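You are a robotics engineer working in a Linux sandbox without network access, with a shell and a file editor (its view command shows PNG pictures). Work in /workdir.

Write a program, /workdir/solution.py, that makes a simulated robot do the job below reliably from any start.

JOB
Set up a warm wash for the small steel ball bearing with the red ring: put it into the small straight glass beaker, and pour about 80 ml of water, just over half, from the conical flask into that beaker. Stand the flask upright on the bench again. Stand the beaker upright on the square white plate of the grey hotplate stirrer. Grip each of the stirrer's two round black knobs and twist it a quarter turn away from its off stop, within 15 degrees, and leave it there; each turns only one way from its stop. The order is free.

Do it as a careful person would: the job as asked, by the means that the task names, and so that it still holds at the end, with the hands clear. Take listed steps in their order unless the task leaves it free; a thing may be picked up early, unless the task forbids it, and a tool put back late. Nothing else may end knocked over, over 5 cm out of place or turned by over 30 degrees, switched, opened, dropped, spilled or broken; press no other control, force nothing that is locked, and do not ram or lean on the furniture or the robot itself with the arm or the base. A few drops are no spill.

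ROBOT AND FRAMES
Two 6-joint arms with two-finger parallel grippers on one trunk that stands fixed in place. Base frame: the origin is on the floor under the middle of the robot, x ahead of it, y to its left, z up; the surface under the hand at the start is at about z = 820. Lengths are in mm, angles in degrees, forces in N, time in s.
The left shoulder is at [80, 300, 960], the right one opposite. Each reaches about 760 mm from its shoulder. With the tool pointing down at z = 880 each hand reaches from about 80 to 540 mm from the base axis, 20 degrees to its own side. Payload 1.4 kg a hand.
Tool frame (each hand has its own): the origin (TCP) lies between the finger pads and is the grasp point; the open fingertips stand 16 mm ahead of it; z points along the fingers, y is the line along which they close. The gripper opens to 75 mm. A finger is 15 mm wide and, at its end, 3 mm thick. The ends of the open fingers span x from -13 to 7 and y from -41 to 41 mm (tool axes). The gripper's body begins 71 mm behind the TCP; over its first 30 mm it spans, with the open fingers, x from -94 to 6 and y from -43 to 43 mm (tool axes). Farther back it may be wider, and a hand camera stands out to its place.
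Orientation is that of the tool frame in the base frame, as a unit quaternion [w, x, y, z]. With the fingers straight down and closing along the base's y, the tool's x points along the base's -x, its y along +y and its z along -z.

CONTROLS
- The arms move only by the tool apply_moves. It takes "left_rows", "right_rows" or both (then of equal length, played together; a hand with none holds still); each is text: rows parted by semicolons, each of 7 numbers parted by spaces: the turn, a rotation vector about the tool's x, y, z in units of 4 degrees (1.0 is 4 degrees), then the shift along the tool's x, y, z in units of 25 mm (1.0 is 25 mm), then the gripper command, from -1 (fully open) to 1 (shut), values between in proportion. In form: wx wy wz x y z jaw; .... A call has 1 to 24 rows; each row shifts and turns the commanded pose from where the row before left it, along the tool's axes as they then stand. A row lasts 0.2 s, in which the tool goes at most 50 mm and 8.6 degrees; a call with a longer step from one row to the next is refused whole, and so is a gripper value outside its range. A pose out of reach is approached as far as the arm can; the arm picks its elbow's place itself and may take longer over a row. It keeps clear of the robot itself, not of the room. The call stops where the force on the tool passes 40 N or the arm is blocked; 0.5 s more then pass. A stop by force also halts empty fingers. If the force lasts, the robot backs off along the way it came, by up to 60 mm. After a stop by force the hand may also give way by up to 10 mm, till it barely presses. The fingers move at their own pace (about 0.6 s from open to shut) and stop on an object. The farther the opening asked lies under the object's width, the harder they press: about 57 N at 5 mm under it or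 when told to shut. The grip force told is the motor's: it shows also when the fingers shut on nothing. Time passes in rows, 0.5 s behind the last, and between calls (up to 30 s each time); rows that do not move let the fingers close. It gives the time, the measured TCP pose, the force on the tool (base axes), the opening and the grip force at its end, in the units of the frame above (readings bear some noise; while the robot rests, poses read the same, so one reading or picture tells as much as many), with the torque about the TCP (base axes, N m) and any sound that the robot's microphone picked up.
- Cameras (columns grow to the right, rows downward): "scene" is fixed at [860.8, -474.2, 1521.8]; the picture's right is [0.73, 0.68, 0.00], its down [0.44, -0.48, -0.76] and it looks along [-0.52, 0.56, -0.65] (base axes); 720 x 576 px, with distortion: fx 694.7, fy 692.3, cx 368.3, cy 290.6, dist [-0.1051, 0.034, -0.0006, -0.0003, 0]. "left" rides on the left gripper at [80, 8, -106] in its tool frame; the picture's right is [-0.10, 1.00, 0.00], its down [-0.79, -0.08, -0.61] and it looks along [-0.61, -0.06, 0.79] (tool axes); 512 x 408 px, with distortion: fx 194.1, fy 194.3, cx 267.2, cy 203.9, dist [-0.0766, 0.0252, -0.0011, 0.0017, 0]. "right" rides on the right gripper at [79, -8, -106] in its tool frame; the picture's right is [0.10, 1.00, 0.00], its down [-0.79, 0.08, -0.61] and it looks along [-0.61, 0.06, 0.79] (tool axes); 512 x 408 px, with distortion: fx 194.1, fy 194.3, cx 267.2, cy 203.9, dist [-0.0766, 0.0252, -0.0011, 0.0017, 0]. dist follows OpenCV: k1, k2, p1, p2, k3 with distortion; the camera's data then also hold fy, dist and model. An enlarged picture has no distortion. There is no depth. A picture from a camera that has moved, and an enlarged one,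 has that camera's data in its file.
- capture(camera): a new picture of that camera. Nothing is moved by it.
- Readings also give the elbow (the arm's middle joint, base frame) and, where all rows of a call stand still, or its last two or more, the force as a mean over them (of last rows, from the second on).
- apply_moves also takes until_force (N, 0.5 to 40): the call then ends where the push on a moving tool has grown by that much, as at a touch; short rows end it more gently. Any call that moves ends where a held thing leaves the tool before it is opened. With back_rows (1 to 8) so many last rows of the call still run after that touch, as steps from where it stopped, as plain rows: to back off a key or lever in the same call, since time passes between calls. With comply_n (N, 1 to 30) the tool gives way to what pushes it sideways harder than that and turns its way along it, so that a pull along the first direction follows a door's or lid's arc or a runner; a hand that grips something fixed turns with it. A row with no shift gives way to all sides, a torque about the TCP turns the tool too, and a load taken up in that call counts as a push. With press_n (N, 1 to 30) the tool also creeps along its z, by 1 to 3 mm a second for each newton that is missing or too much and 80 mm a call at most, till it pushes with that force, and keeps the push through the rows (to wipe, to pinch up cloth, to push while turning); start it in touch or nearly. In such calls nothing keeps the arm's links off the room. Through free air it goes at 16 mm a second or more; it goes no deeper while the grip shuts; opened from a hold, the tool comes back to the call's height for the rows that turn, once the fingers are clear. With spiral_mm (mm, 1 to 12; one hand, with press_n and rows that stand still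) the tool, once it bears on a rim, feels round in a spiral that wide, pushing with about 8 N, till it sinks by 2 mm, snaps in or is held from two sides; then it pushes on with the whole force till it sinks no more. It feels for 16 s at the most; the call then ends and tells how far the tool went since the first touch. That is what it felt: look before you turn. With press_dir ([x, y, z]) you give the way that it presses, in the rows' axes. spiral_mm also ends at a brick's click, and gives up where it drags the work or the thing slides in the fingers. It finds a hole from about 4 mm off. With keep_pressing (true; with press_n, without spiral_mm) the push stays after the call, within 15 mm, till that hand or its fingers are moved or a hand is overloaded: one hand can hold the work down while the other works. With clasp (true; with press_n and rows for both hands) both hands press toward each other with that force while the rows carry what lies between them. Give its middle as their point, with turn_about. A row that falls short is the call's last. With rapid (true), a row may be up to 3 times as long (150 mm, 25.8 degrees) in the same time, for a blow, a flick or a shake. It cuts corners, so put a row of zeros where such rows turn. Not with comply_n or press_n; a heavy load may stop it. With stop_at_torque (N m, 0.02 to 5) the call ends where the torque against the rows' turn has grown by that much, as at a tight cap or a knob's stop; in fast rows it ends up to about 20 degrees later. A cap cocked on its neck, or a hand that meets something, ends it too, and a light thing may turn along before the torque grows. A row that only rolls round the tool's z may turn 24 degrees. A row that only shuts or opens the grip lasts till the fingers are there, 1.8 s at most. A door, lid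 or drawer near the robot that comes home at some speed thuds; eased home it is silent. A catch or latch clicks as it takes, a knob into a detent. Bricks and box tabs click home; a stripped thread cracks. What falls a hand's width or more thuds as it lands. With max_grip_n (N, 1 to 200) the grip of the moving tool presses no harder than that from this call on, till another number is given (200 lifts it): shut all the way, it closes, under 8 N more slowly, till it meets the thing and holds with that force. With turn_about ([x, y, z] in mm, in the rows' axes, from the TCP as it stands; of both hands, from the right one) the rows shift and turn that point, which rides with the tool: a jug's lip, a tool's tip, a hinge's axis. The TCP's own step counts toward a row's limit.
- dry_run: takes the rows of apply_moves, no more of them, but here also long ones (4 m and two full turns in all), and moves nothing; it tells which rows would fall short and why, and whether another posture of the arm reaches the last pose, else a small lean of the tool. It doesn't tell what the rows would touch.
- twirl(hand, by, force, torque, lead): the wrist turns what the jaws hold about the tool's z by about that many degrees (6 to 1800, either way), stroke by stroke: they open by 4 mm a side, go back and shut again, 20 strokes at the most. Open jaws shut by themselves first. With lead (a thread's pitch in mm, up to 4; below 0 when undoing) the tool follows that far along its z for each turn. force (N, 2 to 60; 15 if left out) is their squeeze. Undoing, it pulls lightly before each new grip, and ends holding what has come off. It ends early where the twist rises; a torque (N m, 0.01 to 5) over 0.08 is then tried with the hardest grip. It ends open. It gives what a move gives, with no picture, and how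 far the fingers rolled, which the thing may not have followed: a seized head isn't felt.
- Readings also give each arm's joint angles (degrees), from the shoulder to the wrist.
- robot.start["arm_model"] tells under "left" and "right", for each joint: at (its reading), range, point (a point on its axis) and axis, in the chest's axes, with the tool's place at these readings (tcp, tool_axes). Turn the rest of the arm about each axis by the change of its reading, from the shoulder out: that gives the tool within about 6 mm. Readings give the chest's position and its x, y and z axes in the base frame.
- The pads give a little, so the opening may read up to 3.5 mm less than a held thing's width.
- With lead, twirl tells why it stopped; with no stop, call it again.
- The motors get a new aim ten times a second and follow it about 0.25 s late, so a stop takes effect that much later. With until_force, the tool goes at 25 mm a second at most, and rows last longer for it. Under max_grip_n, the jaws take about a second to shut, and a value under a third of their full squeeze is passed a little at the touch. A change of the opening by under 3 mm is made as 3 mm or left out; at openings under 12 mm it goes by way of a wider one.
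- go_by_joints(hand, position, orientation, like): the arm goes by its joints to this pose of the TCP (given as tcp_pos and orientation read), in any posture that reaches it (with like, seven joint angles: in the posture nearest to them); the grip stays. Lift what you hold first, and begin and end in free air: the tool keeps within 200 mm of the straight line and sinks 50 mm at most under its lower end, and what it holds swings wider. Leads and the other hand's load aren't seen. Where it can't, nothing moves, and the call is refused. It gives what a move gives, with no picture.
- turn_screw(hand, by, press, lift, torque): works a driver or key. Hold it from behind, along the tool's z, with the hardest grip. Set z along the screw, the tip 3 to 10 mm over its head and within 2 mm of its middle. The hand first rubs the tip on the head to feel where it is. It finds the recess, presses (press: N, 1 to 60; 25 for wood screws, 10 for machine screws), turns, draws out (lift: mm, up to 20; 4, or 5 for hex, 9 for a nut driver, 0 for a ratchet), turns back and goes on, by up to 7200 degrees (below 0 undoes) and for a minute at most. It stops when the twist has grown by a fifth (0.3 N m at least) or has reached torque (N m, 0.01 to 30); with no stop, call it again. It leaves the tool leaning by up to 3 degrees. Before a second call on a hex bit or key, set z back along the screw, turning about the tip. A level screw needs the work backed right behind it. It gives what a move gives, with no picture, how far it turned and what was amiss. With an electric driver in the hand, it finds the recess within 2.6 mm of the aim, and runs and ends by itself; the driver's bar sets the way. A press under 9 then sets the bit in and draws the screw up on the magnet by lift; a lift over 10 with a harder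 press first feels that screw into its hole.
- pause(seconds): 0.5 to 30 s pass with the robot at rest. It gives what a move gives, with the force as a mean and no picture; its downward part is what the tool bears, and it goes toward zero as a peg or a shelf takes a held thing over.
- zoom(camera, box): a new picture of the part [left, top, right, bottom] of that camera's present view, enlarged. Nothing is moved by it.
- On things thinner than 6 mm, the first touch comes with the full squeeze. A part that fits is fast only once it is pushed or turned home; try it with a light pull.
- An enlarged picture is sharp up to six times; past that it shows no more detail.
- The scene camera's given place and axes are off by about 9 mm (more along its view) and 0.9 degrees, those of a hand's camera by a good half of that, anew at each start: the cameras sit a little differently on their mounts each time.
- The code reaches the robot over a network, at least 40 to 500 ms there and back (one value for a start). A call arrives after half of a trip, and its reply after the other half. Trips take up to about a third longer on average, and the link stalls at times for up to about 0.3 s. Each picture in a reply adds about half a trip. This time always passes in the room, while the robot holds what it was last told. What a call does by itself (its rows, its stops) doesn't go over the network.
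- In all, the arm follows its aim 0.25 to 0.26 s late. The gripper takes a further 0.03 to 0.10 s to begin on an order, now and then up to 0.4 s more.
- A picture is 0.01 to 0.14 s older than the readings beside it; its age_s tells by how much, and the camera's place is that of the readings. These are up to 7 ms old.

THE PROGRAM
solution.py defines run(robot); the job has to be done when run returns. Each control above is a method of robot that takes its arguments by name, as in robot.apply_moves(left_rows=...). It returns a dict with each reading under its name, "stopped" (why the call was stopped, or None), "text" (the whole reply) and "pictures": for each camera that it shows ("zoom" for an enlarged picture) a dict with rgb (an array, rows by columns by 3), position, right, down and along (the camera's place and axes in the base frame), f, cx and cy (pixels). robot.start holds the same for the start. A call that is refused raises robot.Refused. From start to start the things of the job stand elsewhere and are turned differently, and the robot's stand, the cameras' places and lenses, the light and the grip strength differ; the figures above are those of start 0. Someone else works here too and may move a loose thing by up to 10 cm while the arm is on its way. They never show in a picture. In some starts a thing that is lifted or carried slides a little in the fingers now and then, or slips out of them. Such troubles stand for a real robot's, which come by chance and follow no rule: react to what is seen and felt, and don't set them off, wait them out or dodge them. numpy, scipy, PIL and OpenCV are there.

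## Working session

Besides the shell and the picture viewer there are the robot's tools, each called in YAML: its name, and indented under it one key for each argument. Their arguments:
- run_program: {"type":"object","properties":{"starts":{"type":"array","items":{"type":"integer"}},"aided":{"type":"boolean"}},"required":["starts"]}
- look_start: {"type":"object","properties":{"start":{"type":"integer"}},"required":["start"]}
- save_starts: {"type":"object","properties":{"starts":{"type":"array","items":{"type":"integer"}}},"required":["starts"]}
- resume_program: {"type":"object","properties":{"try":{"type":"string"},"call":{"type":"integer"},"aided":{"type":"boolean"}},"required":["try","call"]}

Start 0 reads:
t: 0.0
left_tcp_pos: [398.8, 299.2, 887.3]
left_orientation: [0.004, 0.005, 1.0, 0.003]
left_wrist_force: [-0.7, 0.3, 0.4]
left_torque: [-0.02, -0.02, 0.02]
left_width: 74.9
left_finger_force: 0.0
left_joint angles: [0.3, 26.5, 0.0, 93.0, 60.0, 90.3, -0.3]
left_elbow: [197.9, 299.2, 1196.1]
right_tcp_pos: [398.4, -300.7, 885.4]
right_orientation: [0.003, -0.001, 1.0, 0.003]
right_wrist_force: [0.2, -0.4, 0.7]
right_torque: [0.04, 0.02, 0.01]
right_width: 74.9
right_finger_force: 0.0
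right_joint angles: [-0.2, 26.6, 0.0, 93.2, 59.8, 89.7, -0.3]
right_elbow: [198.1, -300.8, 1196.1]
chest position: [0.0, -0.0, 960.0]
chest axes: [[1.0, 0.0, 0.0], [0.0, 1.0, 0.0], [0.0, 0.0, 1.0]]
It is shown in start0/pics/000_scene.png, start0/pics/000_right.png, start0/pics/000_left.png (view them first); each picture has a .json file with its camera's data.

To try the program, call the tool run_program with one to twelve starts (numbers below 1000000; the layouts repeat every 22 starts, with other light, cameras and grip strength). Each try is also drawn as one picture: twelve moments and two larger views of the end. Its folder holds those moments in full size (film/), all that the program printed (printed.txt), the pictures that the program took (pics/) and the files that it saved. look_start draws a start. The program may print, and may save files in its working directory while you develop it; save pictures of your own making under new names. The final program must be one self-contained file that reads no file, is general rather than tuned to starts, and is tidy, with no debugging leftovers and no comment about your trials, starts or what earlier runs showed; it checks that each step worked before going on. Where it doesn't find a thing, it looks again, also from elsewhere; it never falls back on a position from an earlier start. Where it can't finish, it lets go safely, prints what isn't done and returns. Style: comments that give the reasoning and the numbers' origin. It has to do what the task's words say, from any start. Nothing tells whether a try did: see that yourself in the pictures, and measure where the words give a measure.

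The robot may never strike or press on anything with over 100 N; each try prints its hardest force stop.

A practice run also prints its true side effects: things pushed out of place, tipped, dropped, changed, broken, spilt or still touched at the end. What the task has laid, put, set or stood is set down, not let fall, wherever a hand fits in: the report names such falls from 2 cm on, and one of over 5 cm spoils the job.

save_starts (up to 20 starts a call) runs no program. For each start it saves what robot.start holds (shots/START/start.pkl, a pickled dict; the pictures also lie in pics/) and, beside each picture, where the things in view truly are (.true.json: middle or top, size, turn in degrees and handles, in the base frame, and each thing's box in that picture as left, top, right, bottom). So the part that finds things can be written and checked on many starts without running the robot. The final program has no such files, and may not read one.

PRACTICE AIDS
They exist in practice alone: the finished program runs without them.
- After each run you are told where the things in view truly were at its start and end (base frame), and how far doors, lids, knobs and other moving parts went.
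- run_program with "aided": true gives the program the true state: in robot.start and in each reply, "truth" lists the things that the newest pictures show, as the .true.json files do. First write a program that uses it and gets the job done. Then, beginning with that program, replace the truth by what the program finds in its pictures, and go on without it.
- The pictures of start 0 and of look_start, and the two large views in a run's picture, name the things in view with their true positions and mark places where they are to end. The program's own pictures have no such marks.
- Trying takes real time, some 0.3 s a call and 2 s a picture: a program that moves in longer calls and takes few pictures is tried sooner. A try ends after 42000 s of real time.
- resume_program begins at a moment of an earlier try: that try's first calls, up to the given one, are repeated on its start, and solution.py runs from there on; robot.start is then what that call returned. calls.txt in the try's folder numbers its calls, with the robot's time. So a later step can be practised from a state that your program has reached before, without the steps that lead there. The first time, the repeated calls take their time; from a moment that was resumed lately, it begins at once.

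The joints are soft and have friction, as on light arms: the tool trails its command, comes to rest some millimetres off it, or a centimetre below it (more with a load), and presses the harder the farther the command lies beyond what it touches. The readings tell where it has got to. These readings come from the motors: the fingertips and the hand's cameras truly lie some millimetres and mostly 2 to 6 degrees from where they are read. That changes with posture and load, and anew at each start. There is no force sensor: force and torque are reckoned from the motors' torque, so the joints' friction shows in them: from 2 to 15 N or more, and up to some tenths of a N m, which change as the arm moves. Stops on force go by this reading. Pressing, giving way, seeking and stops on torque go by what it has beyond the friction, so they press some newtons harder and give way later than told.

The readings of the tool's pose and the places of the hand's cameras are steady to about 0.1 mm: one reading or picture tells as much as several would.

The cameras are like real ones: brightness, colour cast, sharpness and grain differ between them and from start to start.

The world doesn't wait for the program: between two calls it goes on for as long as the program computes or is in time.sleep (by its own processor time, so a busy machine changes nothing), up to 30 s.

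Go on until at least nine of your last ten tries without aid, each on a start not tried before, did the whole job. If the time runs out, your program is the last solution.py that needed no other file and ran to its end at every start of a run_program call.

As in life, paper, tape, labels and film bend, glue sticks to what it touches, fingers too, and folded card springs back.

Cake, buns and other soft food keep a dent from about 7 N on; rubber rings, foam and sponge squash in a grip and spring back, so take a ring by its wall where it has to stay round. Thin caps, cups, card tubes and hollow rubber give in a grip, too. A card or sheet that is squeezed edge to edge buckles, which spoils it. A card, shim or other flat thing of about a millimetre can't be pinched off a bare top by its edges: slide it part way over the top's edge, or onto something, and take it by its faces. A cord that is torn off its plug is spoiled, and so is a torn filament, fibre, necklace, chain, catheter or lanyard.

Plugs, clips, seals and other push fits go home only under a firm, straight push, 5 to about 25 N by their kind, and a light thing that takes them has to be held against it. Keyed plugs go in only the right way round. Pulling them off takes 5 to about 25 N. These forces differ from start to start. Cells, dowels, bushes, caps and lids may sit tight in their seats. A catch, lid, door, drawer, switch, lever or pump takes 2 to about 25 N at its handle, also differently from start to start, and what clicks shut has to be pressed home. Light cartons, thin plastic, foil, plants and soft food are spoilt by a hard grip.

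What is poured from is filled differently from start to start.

```bash
cd /workdir && ls -laR . | head -50 && cat start0/pics/*.json; nproc; free -g; python3 -c "import cv2, scipy, numpy, sys; print(cv2.__version__, scipy.__version__, numpy.__version__, sys.version)"
```

```text
.:
total 16
drwxr-xr-x  4 agent agent 4096 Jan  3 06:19 .
drwxr-xr-x 22 root  root  4096 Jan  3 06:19 ..
drwxr-xr-x  2 agent agent 4096 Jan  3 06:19 pics
drwxr-xr-x  3 agent agent 4096 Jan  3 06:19 start0

./pics:
total 8
drwxr-xr-x 2 agent agent 4096 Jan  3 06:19 .
drwxr-xr-x 4 agent agent 4096 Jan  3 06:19 ..

./start0:
total 12
drwxr-xr-x 3 agent agent 4096 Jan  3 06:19 .
drwxr-xr-x 4 agent agent 4096 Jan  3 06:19 ..
drwxr-xr-x 2 agent agent 4096 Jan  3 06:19 pics

./start0/pics:
total 1136
drwxr-xr-x 2 agent agent   4096 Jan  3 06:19 .
drwxr-xr-x 3 agent agent   4096 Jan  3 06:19 ..
-rw-r--r-- 1 agent agent    272 Jan  1  1970 000_left.json
-rw-r--r-- 1 agent agent 268511 Jan  1  1970 000_left.png
-rw-r--r-- 1 agent agent    273 Jan  1  1970 000_right.json
-rw-r--r-- 1 agent agent 283878 Jan  1  1970 000_right.png
-rw-r--r-- 1 agent agent    271 Jan  1  1970 000_scene.json
-rw-r--r-- 1 agent agent 583064 Jan  1  1970 000_scene.png
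{"position": [317.8, 306.8, 993.3], "right": [0.106, 0.9943, 0.0057], "down": [0.7797, -0.0866, 0.62], "along": [0.6171, -0.0613, -0.7845], "f": 194.1, "cx": 267.2, "cy": 203.9, "fy": 194.3, "dist": [-0.0766, 0.0252, -0.0011, 0.0017, 0], "model": "radial", "age_s": 0.027}{"position": [318.3, -308.7, 992.1], "right": [-0.1004, 0.995, 0.0042], "down": [0.7813, 0.0761, 0.6195], "along": [0.6161, 0.0656, -0.785], "f": 194.1, "cx": 267.2, "cy": 203.9, "fy": 194.3, "dist": [-0.0766, 0.0252, -0.0011, 0.0017, 0], "model": "radial", "age_s": 0.039}{"position": [860.8, -474.2, 1521.8], "right": [0.7324, 0.6808, 0.0], "down": [0.4425, -0.4761, -0.76], "along": [-0.5174, 0.5566, -0.65], "f": 694.7, "cx": 368.3, "cy": 290.6, "fy": 692.3, "dist": [-0.1051, 0.034, -0.0006, -0.0003, 0], "model": "radial", "age_s": 0.027}2
               total        used        free      shared  buff/cache   available
Mem:               3           0           3           0           0           3
Swap:              0           0           0
4.12.0 1.16.1 2.3.5 3.13.15 (main, Aug  5 2026, 12:25:43) [GCC 15.3.0]
```

View /workdir/start0/pics/000_scene.png

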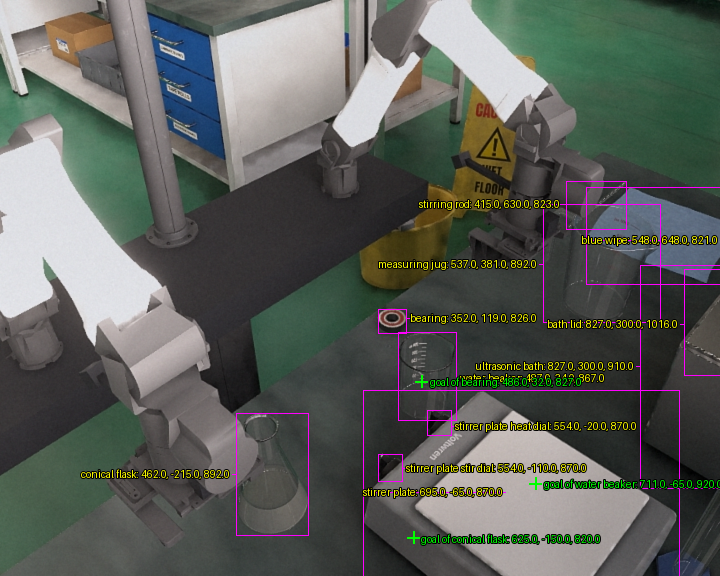

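View /workdir/start0/pics/000_right.png

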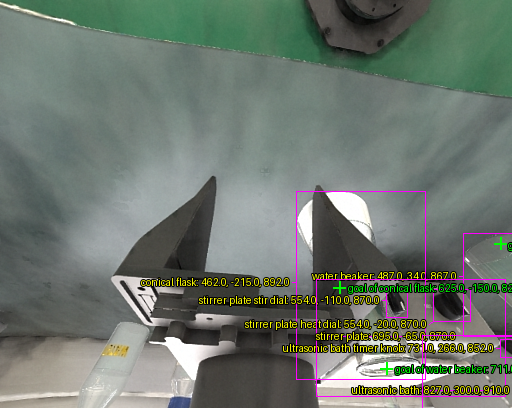

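View /workdir/start0/pics/000_left.png

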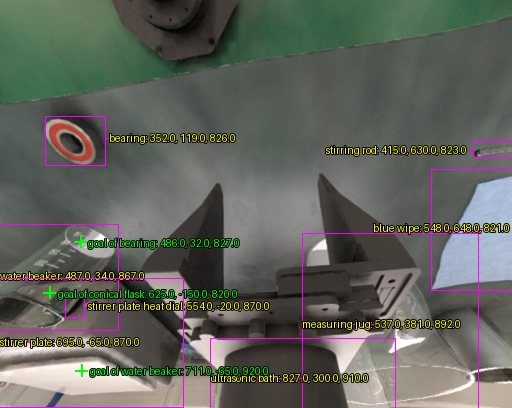

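save_starts:
  starts: [0,1,2,3,4,5,6,7,8,9,10,11,12,13,14,15,16,17,18,19]

```text
shots/0: start.pkl, pics/000_scene.true.json, pics/000_right.true.json, pics/000_left.true.json
shots/1: start.pkl, pics/000_scene.true.json, pics/000_right.true.json, pics/000_left.true.json
shots/2: start.pkl, pics/000_scene.true.json, pics/000_right.true.json, pics/000_left.true.json
shots/3: start.pkl, pics/000_scene.true.json, pics/000_right.true.json, pics/000_left.true.json
shots/4: start.pkl, pics/000_scene.true.json, pics/000_right.true.json, pics/000_left.true.json
shots/5: start.pkl, pics/000_scene.true.json, pics/000_right.true.json, pics/000_left.true.json
shots/6: start.pkl, pics/000_scene.true.json, pics/000_right.true.json, pics/000_left.true.json
shots/7: start.pkl, pics/000_scene.true.json, pics/000_right.true.json, pics/000_left.true.json
shots/8: start.pkl, pics/000_scene.true.json, pics/000_right.true.json, pics/000_left.true.json
shots/9: start.pkl, pics/000_scene.true.json, pics/000_right.true.json, pics/000_left.true.json
shots/10: start.pkl, pics/000_scene.true.json, pics/000_right.true.json, pics/000_left.true.json
shots/11: start.pkl, pics/000_scene.true.json, pics/000_right.true.json, pics/000_left.true.json
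shots/12: start.pkl, pics/000_scene.true.json, pics/000_right.true.json, pics/000_left.true.json
shots/13: start.pkl, pics/000_scene.true.json, pics/000_right.true.json, pics/000_left.true.json
shots/14: start.pkl, pics/000_scene.true.json, pics/000_right.true.json, pics/000_left.true.json
shots/15: start.pkl, pics/000_scene.true.json, pics/000_right.true.json, pics/000_left.true.json
shots/16: start.pkl, pics/000_scene.true.json, pics/000_right.true.json, pics/000_left.true.json
shots/17: start.pkl, pics/000_scene.true.json, pics/000_right.true.json, pics/000_left.true.json
shots/18: start.pkl, pics/000_scene.true.json, pics/000_right.true.json, pics/000_left.true.json
shots/19: start.pkl, pics/000_scene.true.json, pics/000_right.true.json, pics/000_left.true.json
```

save_starts:
  starts: [20,21,22,23,24,25,26,27,28,29,30,31,32,33,34,35,36,37,38,39]

```text
shots/20: start.pkl, pics/000_scene.true.json, pics/000_right.true.json, pics/000_left.true.json
shots/21: start.pkl, pics/000_scene.true.json, pics/000_right.true.json, pics/000_left.true.json
shots/22: start.pkl, pics/000_scene.true.json, pics/000_right.true.json, pics/000_left.true.json
shots/23: start.pkl, pics/000_scene.true.json, pics/000_right.true.json, pics/000_left.true.json
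shots/24: start.pkl, pics/000_scene.true.json, pics/000_right.true.json, pics/000_left.true.json
shots/25: start.pkl, pics/000_scene.true.json, pics/000_right.true.json, pics/000_left.true.json
shots/26: start.pkl, pics/000_scene.true.json, pics/000_right.true.json, pics/000_left.true.json
shots/27: start.pkl, pics/000_scene.true.json, pics/000_right.true.json, pics/000_left.true.json
shots/28: start.pkl, pics/000_scene.true.json, pics/000_right.true.json, pics/000_left.true.json
shots/29: start.pkl, pics/000_scene.true.json, pics/000_right.true.json, pics/000_left.true.json
shots/30: start.pkl, pics/000_scene.true.json, pics/000_right.true.json, pics/000_left.true.json
shots/31: start.pkl, pics/000_scene.true.json, pics/000_right.true.json, pics/000_left.true.json
shots/32: start.pkl, pics/000_scene.true.json, pics/000_right.true.json, pics/000_left.true.json
shots/33: start.pkl, pics/000_scene.true.json, pics/000_right.true.json, pics/000_left.true.json
shots/34: start.pkl, pics/000_scene.true.json, pics/000_right.true.json, pics/000_left.true.json
shots/35: start.pkl, pics/000_scene.true.json, pics/000_right.true.json, pics/000_left.true.json
shots/36: start.pkl, pics/000_scene.true.json, pics/000_right.true.json, pics/000_left.true.json
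shots/37: start.pkl, pics/000_scene.true.json, pics/000_right.true.json, pics/000_left.true.json
shots/38: start.pkl, pics/000_scene.true.json, pics/000_right.true.json, pics/000_left.true.json
shots/39: start.pkl, pics/000_scene.true.json, pics/000_right.true.json, pics/000_left.true.json
```

```bash
cd /workdir && ls shots/0 shots/0/pics && cat shots/0/pics/000_scene.true.json && python3 -c "
import pickle
d=pickle.load(open('shots/0/start.pkl','rb'))
for k,v in d.items():
    if k=='pictures':
        for c,p in v.items(): print(c,{a:(b.shape if a=='rgb' else b) for a,b in p.items()})
    else: print(k,':',v)
"
```

```text
shots/0:
pics
start.pkl

shots/0/pics:
000_left.json
000_left.png
000_left.true.json
000_right.json
000_right.png
000_right.true.json
000_scene.json
000_scene.png
000_scene.true.json
{"time_s": 0.0, "things": [{"name": "bearing", "centre": [352.0, 119.0, 826.0], "size": [42.0, 42.0, 12.0], "yaw": 116.0, "tilt": 0, "foot_top_z": [820.0, 832.0], "box": [378, 309, 406, 333]}, {"name": "water beaker", "centre": [487.0, 34.0, 867.0], "size": [75.0, 71.0, 95.0], "yaw": -121.0, "tilt": 0, "foot_top_z": [820.0, 915.0], "box": [398, 332, 456, 420]}, {"name": "conical flask", "centre": [462.0, -215.0, 892.0], "size": [84.0, 84.0, 145.0], "yaw": -38.0, "tilt": 0, "foot_top_z": [820.0, 965.0], "box": [236, 413, 308, 535]}, {"name": "wet bench top", "top": [625.0, -150.0, 820.0], "size": [1940.0, 580.0], "yaw": -90.0}, {"name": "plate", "top": [711.0, -65.0, 920.0], "size": [132.0, 132.0], "yaw": -90.0}, {"name": "stirrer plate heat dial", "centre": [554.0, -20.0, 870.0], "handles": [[555.0, -20.0, 869.0]], "moves": "turns", "axis": [-0.99, 0.0, 0.15], "pivot": [565.0, -20.0, 868.0], "now": 270.0, "shut_open": [270.0, 0.0], "box": [427, 410, 451, 435]}, {"name":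 "stirrer plate stir dial", "centre": [554.0, -110.0, 870.0], "handles": [[555.0, -110.0, 869.0]], "moves": "turns", "axis": [0.99, 0.0, -0.15], "pivot": [565.0, -110.0, 868.0], "now": 0.0, "shut_open": [0.0, 180.0], "box": [378, 454, 402, 481]}, {"name": "measuring jug", "centre": [537.0, 381.0, 892.0], "size": [173.0, 120.0, 145.0], "yaw": 180.0, "tilt": 0, "foot_top_z": [820.0, 965.0], "handles": [[456.0, 381.0, 900.0]], "box": [543, 204, 660, 322]}, {"name": "ultrasonic bath timer knob", "centre": [731.0, 266.0, 852.0], "handles": [[729.0, 266.0, 852.0]], "moves": "turns", "axis": [1.0, 0.0, 0.0], "pivot": [739.0, 266.0, 852.0], "now": 0.0, "shut_open": [0.0, 270.0]}, {"name": "stirring rod", "centre": [415.0, 630.0, 823.0], "size": [250.0, 7.0, 7.0], "yaw": -90.0, "tilt": 0, "foot_top_z": [820.0, 827.0], "box": [566, 181, 626, 229]}, {"name": "stirrer plate", "centre": [695.0, -65.0, 870.0], "size": [200.0, 271.0, 100.0], "yaw": -90.0, "tilt": 0, "foot_top_z": [820.0, 920.0], "box": [363, 390, 679, 594]}, {"name": "blue wipe", "centre": [548.0, 648.0, 821.0], "corners": [[454.0, 529.0, 821.0], [670.0, 555.0, 821.0], [646.0, 773.0, 821.0], [430.0, 748.0, 821.0]], "top_z": 823.0, "own_corners": [[646.0, 773.0, 821.0], [430.0, 748.0, 821.0], [454.0, 529.0, 821.0], [670.0, 555.0, 821.0]], "lies_open": 1.0, "box": [586, 187, 739, 284]}, {"name": "ultrasonic bath", "centre": [827.0, 300.0, 910.0], "size": [270.0, 176.0, 180.0], "yaw": -90.0, "tilt": 0, "foot_top_z": [820.0, 1000.0], "box": [640, 265, 743, 488]}, {"name": "bath lid", "centre": [827.0, 300.0, 1016.0], "size": [262.0, 168.0, 31.0], "yaw": -90.0, "tilt": 0, "foot_top_z": [1000.0, 1031.0], "handles": [[827.0, 300.0, 1026.0]], "box": [684, 269, 743, 375]}]}stopped : None
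text : t: 0.0
left_tcp_pos: [398.8, 299.2, 887.3]
left_orientation: [0.004, 0.005, 1.0, 0.003]
left_wrist_force: [-0.7, 0.3, 0.4]
left_torque: [-0.02, -0.02, 0.02]
left_width: 74.9
left_finger_force: 0.0
left_joint angles: [0.3, 26.5, 0.0, 93.0, 60.0, 90.3, -0.3]
left_elbow: [197.9, 299.2, 1196.1]
right_tcp_pos: [398.4, -300.7, 885.4]
right_orientation: [0.003, -0.001, 1.0, 0.003]
right_wrist_force: [0.2, -0.4, 0.7]
right_torque: [0.04, 0.02, 0.01]
right_width: 74.9
right_finger_force: 0.0
right_joint angles: [-0.2, 26.6, 0.0, 93.2, 59.8, 89.7, -0.3]
right_elbow: [198.1, -300.8, 1196.1]
chest position: [0.0, -0.0, 960.0]
chest axes: [[1.0, 0.0, 0.0], [0.0, 1.0, 0.0], [0.0, 0.0, 1.0]]
t : 0.0
left_tcp_pos : [398.8, 299.2, 887.3]
left_orientation : [0.004, 0.005, 1.0, 0.003]
left_wrist_force : [-0.7, 0.3, 0.4]
left_torque : [-0.02, -0.02, 0.02]
left_width : 74.9
left_finger_force : 0.0
left_joint angles : [0.3, 26.5, 0.0, 93.0, 60.0, 90.3, -0.3]
left_elbow : [197.9, 299.2, 1196.1]
right_tcp_pos : [398.4, -300.7, 885.4]
right_orientation : [0.003, -0.001, 1.0, 0.003]
right_wrist_force : [0.2, -0.4, 0.7]
right_torque : [0.04, 0.02, 0.01]
right_width : 74.9
right_finger_force : 0.0
right_joint angles : [-0.2, 26.6, 0.0, 93.2, 59.8, 89.7, -0.3]
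right_elbow : [198.1, -300.8, 1196.1]
chest position : [0.0, -0.0, 960.0]
chest axes : [[1.0, 0.0, 0.0], [0.0, 1.0, 0.0], [0.0, 0.0, 1.0]]
scene {'position': array([ 860.8, -474.2, 1521.8]), 'right': array([0.7324, 0.6808, 0.    ]), 'down': array([ 0.4425, -0.4761, -0.76  ]), 'along': array([-0.5174,  0.5566, -0.65  ]), 'f': 694.7, 'cx': 368.3, 'cy': 290.6, 'fy': 692.3, 'dist': array([-0.1051,  0.034 , -0.0006, -0.0003,  0.    ]), 'model': 'radial', 'age_s': 0.027, 'rgb': (576, 720, 3)}
right {'position': array([ 318.3, -308.7,  992.1]), 'right': array([-0.1004,  0.995 ,  0.0042]), 'down': array([0.7813, 0.0761, 0.6195]), 'along': array([ 0.6161,  0.0656, -0.785 ]), 'f': 194.1, 'cx': 267.2, 'cy': 203.9, 'fy': 194.3, 'dist': array([-0.0766,  0.0252, -0.0011,  0.0017,  0.    ]), 'model': 'radial', 'age_s': 0.039, 'rgb': (408, 512, 3)}
left {'position': array([317.8, 306.8, 993.3]), 'right': array([0.106 , 0.9943, 0.0057]), 'down': array([ 0.7797, -0.0866,  0.62  ]), 'along': array([ 0.6171, -0.0613, -0.7845]), 'f': 194.1, 'cx': 267.2, 'cy': 203.9, 'fy': 194.3, 'dist': array([-0.0766,  0.0252, -0.0011,  0.0017,  0.    ]), 'model': 'radial', 'age_s': 0.027, 'rgb': (408, 512, 3)}
arm_model : {'left': {'at': [0.29, 26.52, 0.0, 92.96, 60.02, 90.27, -0.27], 'range': [[-148.0, 173.0], [-88.0, 118.0], [0.0, 0.0], [2.0, 175.0], [-88.0, 88.0], [2.0, 178.0], [-118.0, 118.0]], 'point': [[60.0, 300.0, -40.9], [80.0, 299.9, 0.0], [80.0, 299.9, 0.0], [197.9, 299.3, 236.2], [440.7, 298.0, 167.9], [480.8, 297.9, 94.2], [441.6, 298.2, 58.6]], 'axis': [[0.0, 0.0, -1.0], [0.0051, 1.0, 0.0], [0.0, 0.0, 0.0], [0.0051, 1.0, 0.0], [0.0051, 1.0, 0.0], [1.0, -0.0051, 0.0087], [-0.0087, -0.0047, 1.0]], 'slides': [False, False, False, False, False, False, False], 'tcp': [398.8, 299.3, -72.8], 'tool_axes':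 [[-0.9999, 0.0098, -0.0087], [0.0097, 0.9999, 0.0047], [0.0087, 0.0047, -1.0]]}, 'right': {'at': [-0.23, 26.61, 0.0, 93.23, 59.77, 89.68, -0.32], 'range': [[-148.0, 173.0], [-88.0, 118.0], [0.0, 0.0], [2.0, 175.0], [-88.0, 88.0], [2.0, 178.0], [-118.0, 118.0]], 'point': [[60.0, -300.0, -40.9], [80.0, -300.1, 0.0], [80.0, -300.1, 0.0], [198.2, -300.5, 236.0], [440.6, -301.5, 166.2], [480.6, -301.7, 92.5], [441.4, -301.4, 56.9]], 'axis': [[0.0, 0.0, 1.0], [0.0041, 1.0, 0.0], [0.0, 0.0, 0.0], [0.0041, 1.0, 0.0], [0.0041, 1.0, 0.0], [-1.0, 0.0041, -0.007], [0.007, 0.0056, -1.0]], 'slides': [False, False, False, False, False, False, False], 'tcp': [398.3, -300.7, -74.4], 'tool_axes': [[-1.0, -0.0015, -0.007], [-0.0015, 1.0, 0.0055], [0.007, 0.0056, -1.0]]}}
```

```bash
cd /workdir && mkdir -p dev/out && cat > dev/mont.py <<'E'
import cv2, numpy as np, sys
def mont(ims, cols, out, labels=None, scale=1):
    ims=[cv2.resize(i,None,fx=scale,fy=scale,interpolation=cv2.INTER_AREA if scale<1 else cv2.INTER_CUBIC) if scale!=1 else i.copy() for i in ims]
    h=max(i.shape[0] for i in ims); w=max(i.shape[1] for i in ims)
    rows=(len(ims)+cols-1)//cols
    M=np.zeros((rows*h,cols*w,3),np.uint8)
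    for k,i in enumerate(ims):
        if i.ndim==2: i=cv2.cvtColor(i,cv2.COLOR_GRAY2BGR)
        if labels is not None: cv2.putText(i,str(labels[k]),(4,16),0,0.55,(0,255,255),1,cv2.LINE_AA)
        M[k//cols*h:k//cols*h+i.shape[0],k%cols*w:k%cols*w+i.shape[1]]=i
    cv2.imwrite(out,M)
E
cd dev && python3 -c "
from mont import *
for a in range(0,24,6):
    mont([cv2.imread(f'../shots/{s}/pics/000_scene.png') for s in range(a,a+6)],3,f'out/sc{a}.png',list(range(a,a+6)),0.9)
"
```

```text
(no output)
```

View /workdir/dev/out/sc0.png

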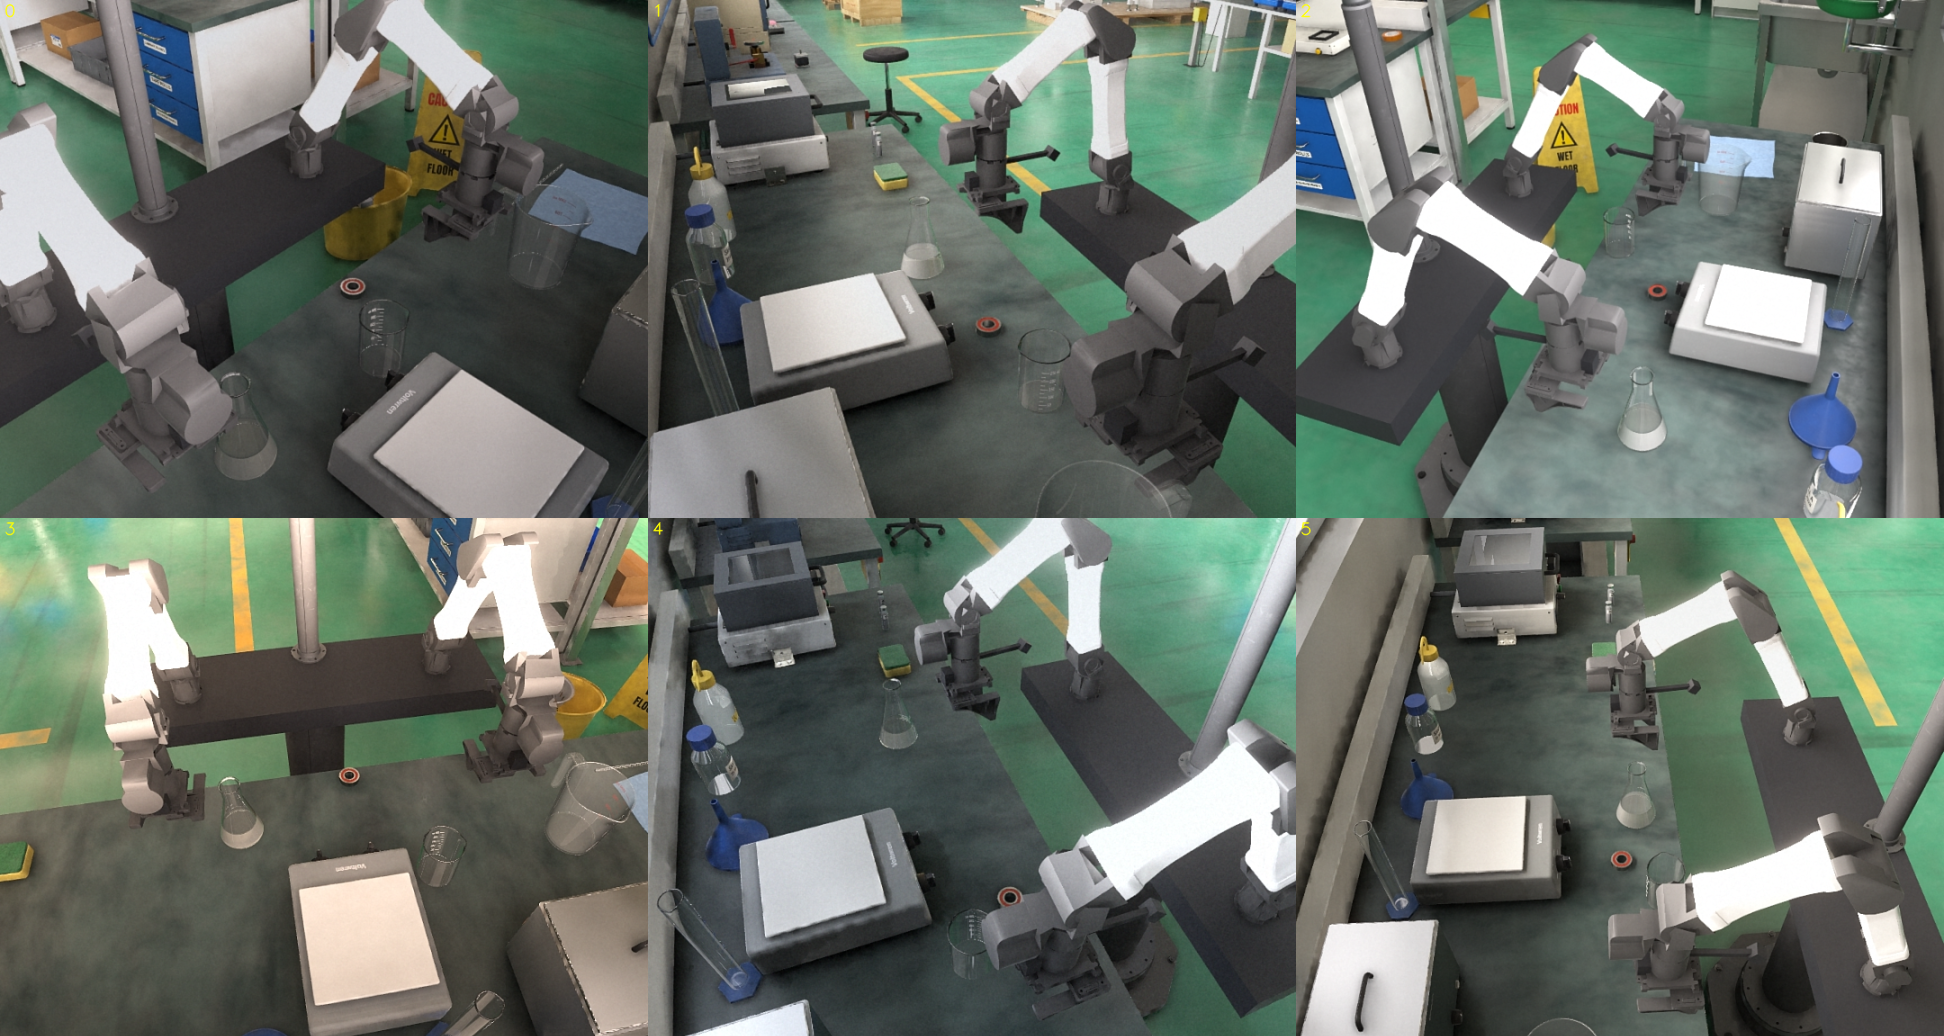

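View /workdir/dev/out/sc6.png

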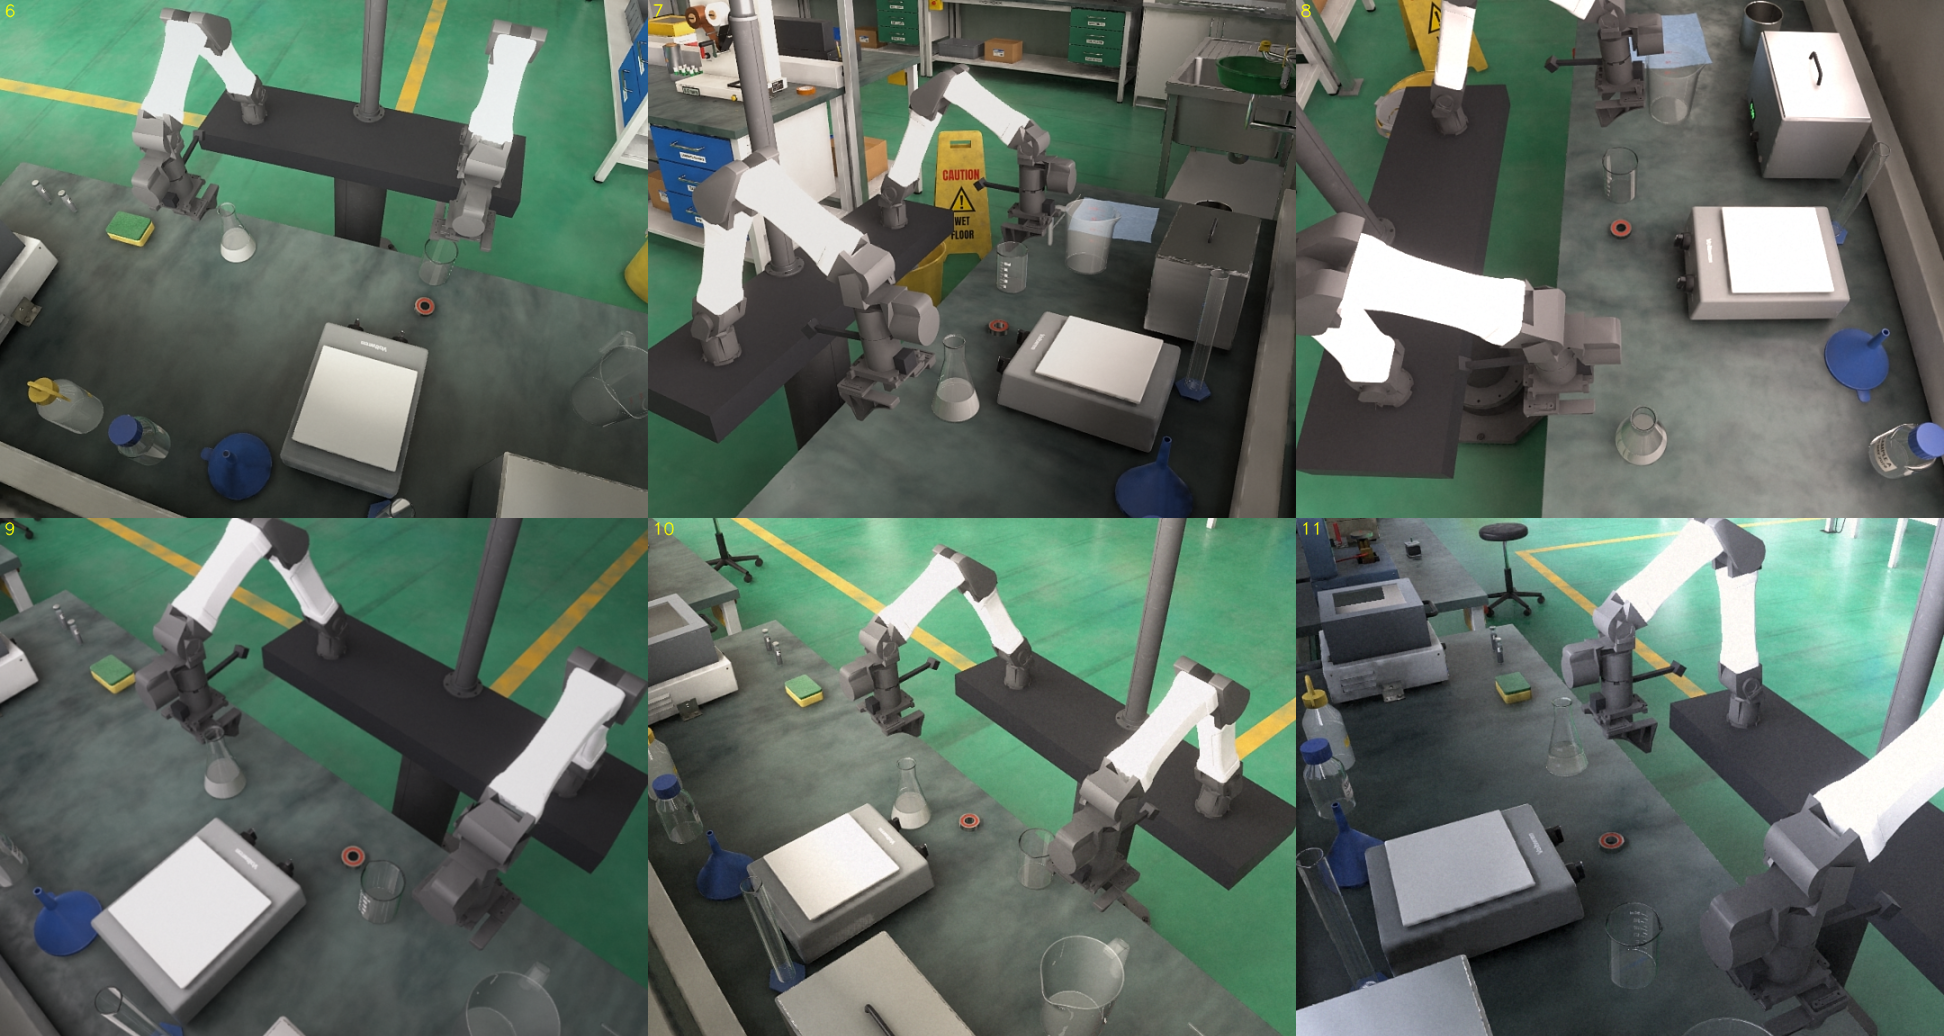

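```bash
cd /workdir && cat > dev/tr.py <<'E'
import json,pickle,glob,numpy as np
def truth(s):
    T={}
    for c in ('scene','left','right'):
        for t in json.load(open(f'/workdir/shots/{s}/pics/000_{c}.true.json'))['things']:
            T.setdefault(t['name'],t)
    return T
def start(s): return pickle.load(open(f'/workdir/shots/{s}/start.pkl','rb'))
E
cd dev && python3 -c "
from tr import *
for s in list(range(24)):
    T=truth(s); d=start(s)
    o=f'{s:2d} '
    for n in ['bearing','water beaker','conical flask','stirrer plate','measuring jug']:
        t=T.get(n)
        o+= (f\"{n[:4]} {t['centre'][0]:.0f},{t['centre'][1]:.0f},{t['yaw']:.0f} \" if t else n[:4]+' none ')
    p=d['pictures']['scene']
    print(o, 'cam',p['position'].round(),round(p['f']), 'z',T['bearing']['foot_top_z'], d['chest position'][2],round(d['left_tcp_pos'][2]))
names={}
for s in range(40):
    for n,t in truth(s).items(): names.setdefault(n,set()).add(str(t.get('size')))
print(names)
"
```

```text
 0 bear 352,119,116 wate 487,34,-121 coni 462,-215,-38 stir 695,-65,-90 meas 537,381,180  cam [ 861. -474. 1522.] 695 z [820.0, 832.0] 960.0 887
 1 bear 462,-63,-158 wate 457,105,166 coni 501,-284,-127 stir none meas 535,380,180  cam [ 774.  613. 1403.] 638 z [820.0, 832.0] 959.9 886
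 2 bear 493,54,82 wate 369,182,150 coni 562,-294,-67 stir 695,-15,-90 meas 535,430,180  cam [ 756. -931. 1716.] 705 z [820.0, 832.0] 960.0 885
 3 bear 344,31,-136 wate 580,148,-96 coni 436,-196,-54 stir 695,-15,-90 meas 535,430,180  cam [ 962. -102. 1613.] 536 z [820.0, 832.0] 960.1 885
 4 bear 425,132,153 wate 517,208,-23 coni 501,-329,-107 stir 695,35,-90 meas 535,480,180  cam [ 628.  529. 1602.] 577 z [820.0, 832.0] 959.9 886
 5 bear 489,1,123 wate 413,84,94 coni 451,-122,-29 stir none meas 585,430,180  cam [ 541.  734. 1890.] 705 z [820.0, 832.0] 960.0 888
 6 bear 493,264,-102 wate 401,267,174 coni 463,-181,-111 stir none meas 585,630,180  cam [ 976.  216. 1707.] 511 z [820.0, 832.0] 960.1 885
 7 bear 471,45,123 wate 424,212,-4 coni 495,-192,-89 stir 695,-65,-90 meas 535,380,180  cam [ 887. -920. 1604.] 705 z [820.0, 832.0] 960.0 893
 8 bear 437,36,-93 wate 435,140,-50 coni 470,-372,-177 stir none meas 535,380,180  cam [ 443. -545. 1703.] 574 z [820.0, 832.0] 960.2 899
 9 bear 442,85,-41 wate 482,172,75 coni 477,-216,-98 stir 695,-15,-90 meas 535,430,180  cam [ 813.  350. 1646.] 583 z [820.0, 832.0] 960.1 884
10 bear 455,-8,-160 wate 445,178,-146 coni 533,-105,-2 stir none meas 585,430,180  cam [1015.  711. 1775.] 705 z [820.0, 832.0] 959.9 885
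11 bear 457,-101,-56 wate 533,139,-40 coni 439,-356,130 stir none meas 535,380,180  cam [ 754.  584. 1501.] 666 z [820.0, 832.0] 960.0 886
12 bear 402,31,-25 wate 406,155,101 coni 584,-218,-105 stir none meas 585,430,180  cam [ 831.  340. 1674.] 575 z [820.0, 832.0] 960.1 892
13 bear 468,-98,159 wate 599,56,-127 coni 553,-414,-27 stir 695,-115,-90 meas 535,330,180  cam [ 614.  560. 1608.] 702 z [820.0, 832.0] 960.1 886
14 bear 415,164,176 wate 542,146,-158 coni 487,-368,-46 stir none meas 585,380,180  cam [ 875.  424. 1606.] 645 z [820.0, 832.0] 960.0 885
15 bear 548,-16,-102 wate 585,187,108 coni 604,-190,126 stir none meas 585,430,180  cam [ 654.  584. 1550.] 668 z [820.0, 832.0] 960.2 886
16 bear 467,99,25 wate 434,247,58 coni 411,-275,23 stir 695,-65,-90 meas 535,380,180  cam [ 773.  652. 1452.] 664 z [820.0, 832.0] 960.1 884
17 bear 485,4,-131 wate 483,177,-16 coni 437,-167,119 stir none meas 585,430,180  cam [ 776.  638. 1952.] 705 z [820.0, 832.0] 959.9 886
18 bear 411,55,125 wate 401,194,172 coni 516,-239,64 stir 745,-15,-90 meas 585,430,180  cam [ 932. -499. 1513.] 705 z [820.0, 832.0] 960.1 887
19 bear 492,61,152 wate 445,258,176 coni 481,-208,102 stir 695,-65,-90 meas 535,380,180  cam [ 907.  329. 1652.] 588 z [820.0, 832.0] 960.0 886
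20 bear 506,6,-147 wate 415,245,-124 coni 433,-208,175 stir 695,-65,-90 meas 535,380,180  cam [ 678.  628. 1536.] 639 z [820.0, 832.0] 959.9 886
21 bear 392,-20,132 wate 411,118,-75 coni 520,-346,120 stir 695,-65,-90 meas 535,380,180  cam [ 848.  579. 1927.] 705 z [820.0, 832.0] 960.1 886
22 bear 352,119,116 wate 487,34,-121 coni 464,-213,-36 stir 695,-65,-90 meas 536,381,180  cam [ 785.  537. 1514.] 705 z [820.0, 832.0] 960.0 888
23 bear 462,-63,-158 wate 457,105,166 coni 501,-284,-127 stir none meas 535,380,180  cam [ 624.  416. 1671.] 683 z [820.0, 832.0] 959.9 886
{'bearing': {'[42.0, 42.0, 12.0]'}, 'water beaker': {'[75.0, 71.0, 95.0]'}, 'conical flask': {'[84.0, 84.0, 145.0]'}, 'wet bench top': {'[1940.0, 580.0]'}, 'plate': {'[132.0, 132.0]'}, 'stirrer plate heat dial': {'None'}, 'stirrer plate stir dial': {'None'}, 'measuring jug': {'[173.0, 120.0, 145.0]'}, 'ultrasonic bath timer knob': {'None'}, 'stirring rod': {'[250.0, 7.0, 7.0]'}, 'stirrer plate': {'[200.0, 271.0, 100.0]'}, 'blue wipe': {'None'}, 'ultrasonic bath': {'[270.0, 176.0, 180.0]'}, 'bath lid': {'[262.0, 168.0, 31.0]'}, 'ultrasonic bath power button': {'None'}, 'sponge': {'None'}, 'sample vial S1': {'[18.0, 17.0, 68.0]'}, 'wet bench top drawer': {'None'}, 'sample vial S2': {'[18.0, 17.0, 68.0]'}, 'wet bench isolator': {'None'}, 'funnel': {'[135.0, 115.0, 125.0]'}, 'lab bottle': {'[70.0, 70.0, 136.0]'}, 'cap': {'[47.0, 47.0, 26.0]'}}
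```

```bash
cd /workdir/dev && python3 -c "
from tr import *
for s in list(range(22)):
    T=truth(s); d=start(s)
    h=T.get('stirrer plate heat dial'); st=T.get('stirrer plate stir dial')
    print(s,T['plate']['top'],T['plate']['yaw'],T['wet bench top']['top'],[(x['pivot'],x['axis'],x['now'],x['shut_open']) if x else None for x in (h,st)], [d[k] for k in ['left_tcp_pos','right_tcp_pos']])
for s in range(40):
    T=truth(s)
    for n in ['funnel','lab bottle','wet bench top drawer','wet bench isolator','sponge','ultrasonic bath power button']:
        if n in T and s%7==0: print(s,T['plate']['top'],{k:v for k,v in T[n].items() if k in('name','centre','size')})
"
```

```text
0 [711.0, -65.0, 920.0] -90.0 [625.0, -150.0, 820.0] [([565.0, -20.0, 868.0], [-0.99, 0.0, 0.15], 270.0, [270.0, 0.0]), ([565.0, -110.0, 868.0], [0.99, 0.0, -0.15], 0.0, [0.0, 180.0])] [[398.8, 299.2, 887.3], [398.4, -300.7, 885.4]]Traceback (most recent call last):
  File "<string>", line 6, in <module>
    print(s,T['plate']['top'],T['plate']['yaw'],T['wet bench top']['top'],[(x['pivot'],x['axis'],x['now'],x['shut_open']) if x else None for x in (h,st)], [d[k] for k in ['left_tcp_pos','right_tcp_pos']])
                                                ~^^^^^^^^^^^^^^^^^
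KeyError: 'wet bench top'
```

```bash
cd /workdir/dev && python3 -c "
from mont import *
L=[1,2,3,5,7,9]
mont([cv2.imread(f'../shots/{s}/pics/000_{c}.png') for s in L for c in ('right','left')],4,f'out/h.png',[s for s in L for c in 'ab'],0.9)
"
```

```text
(no output)
```

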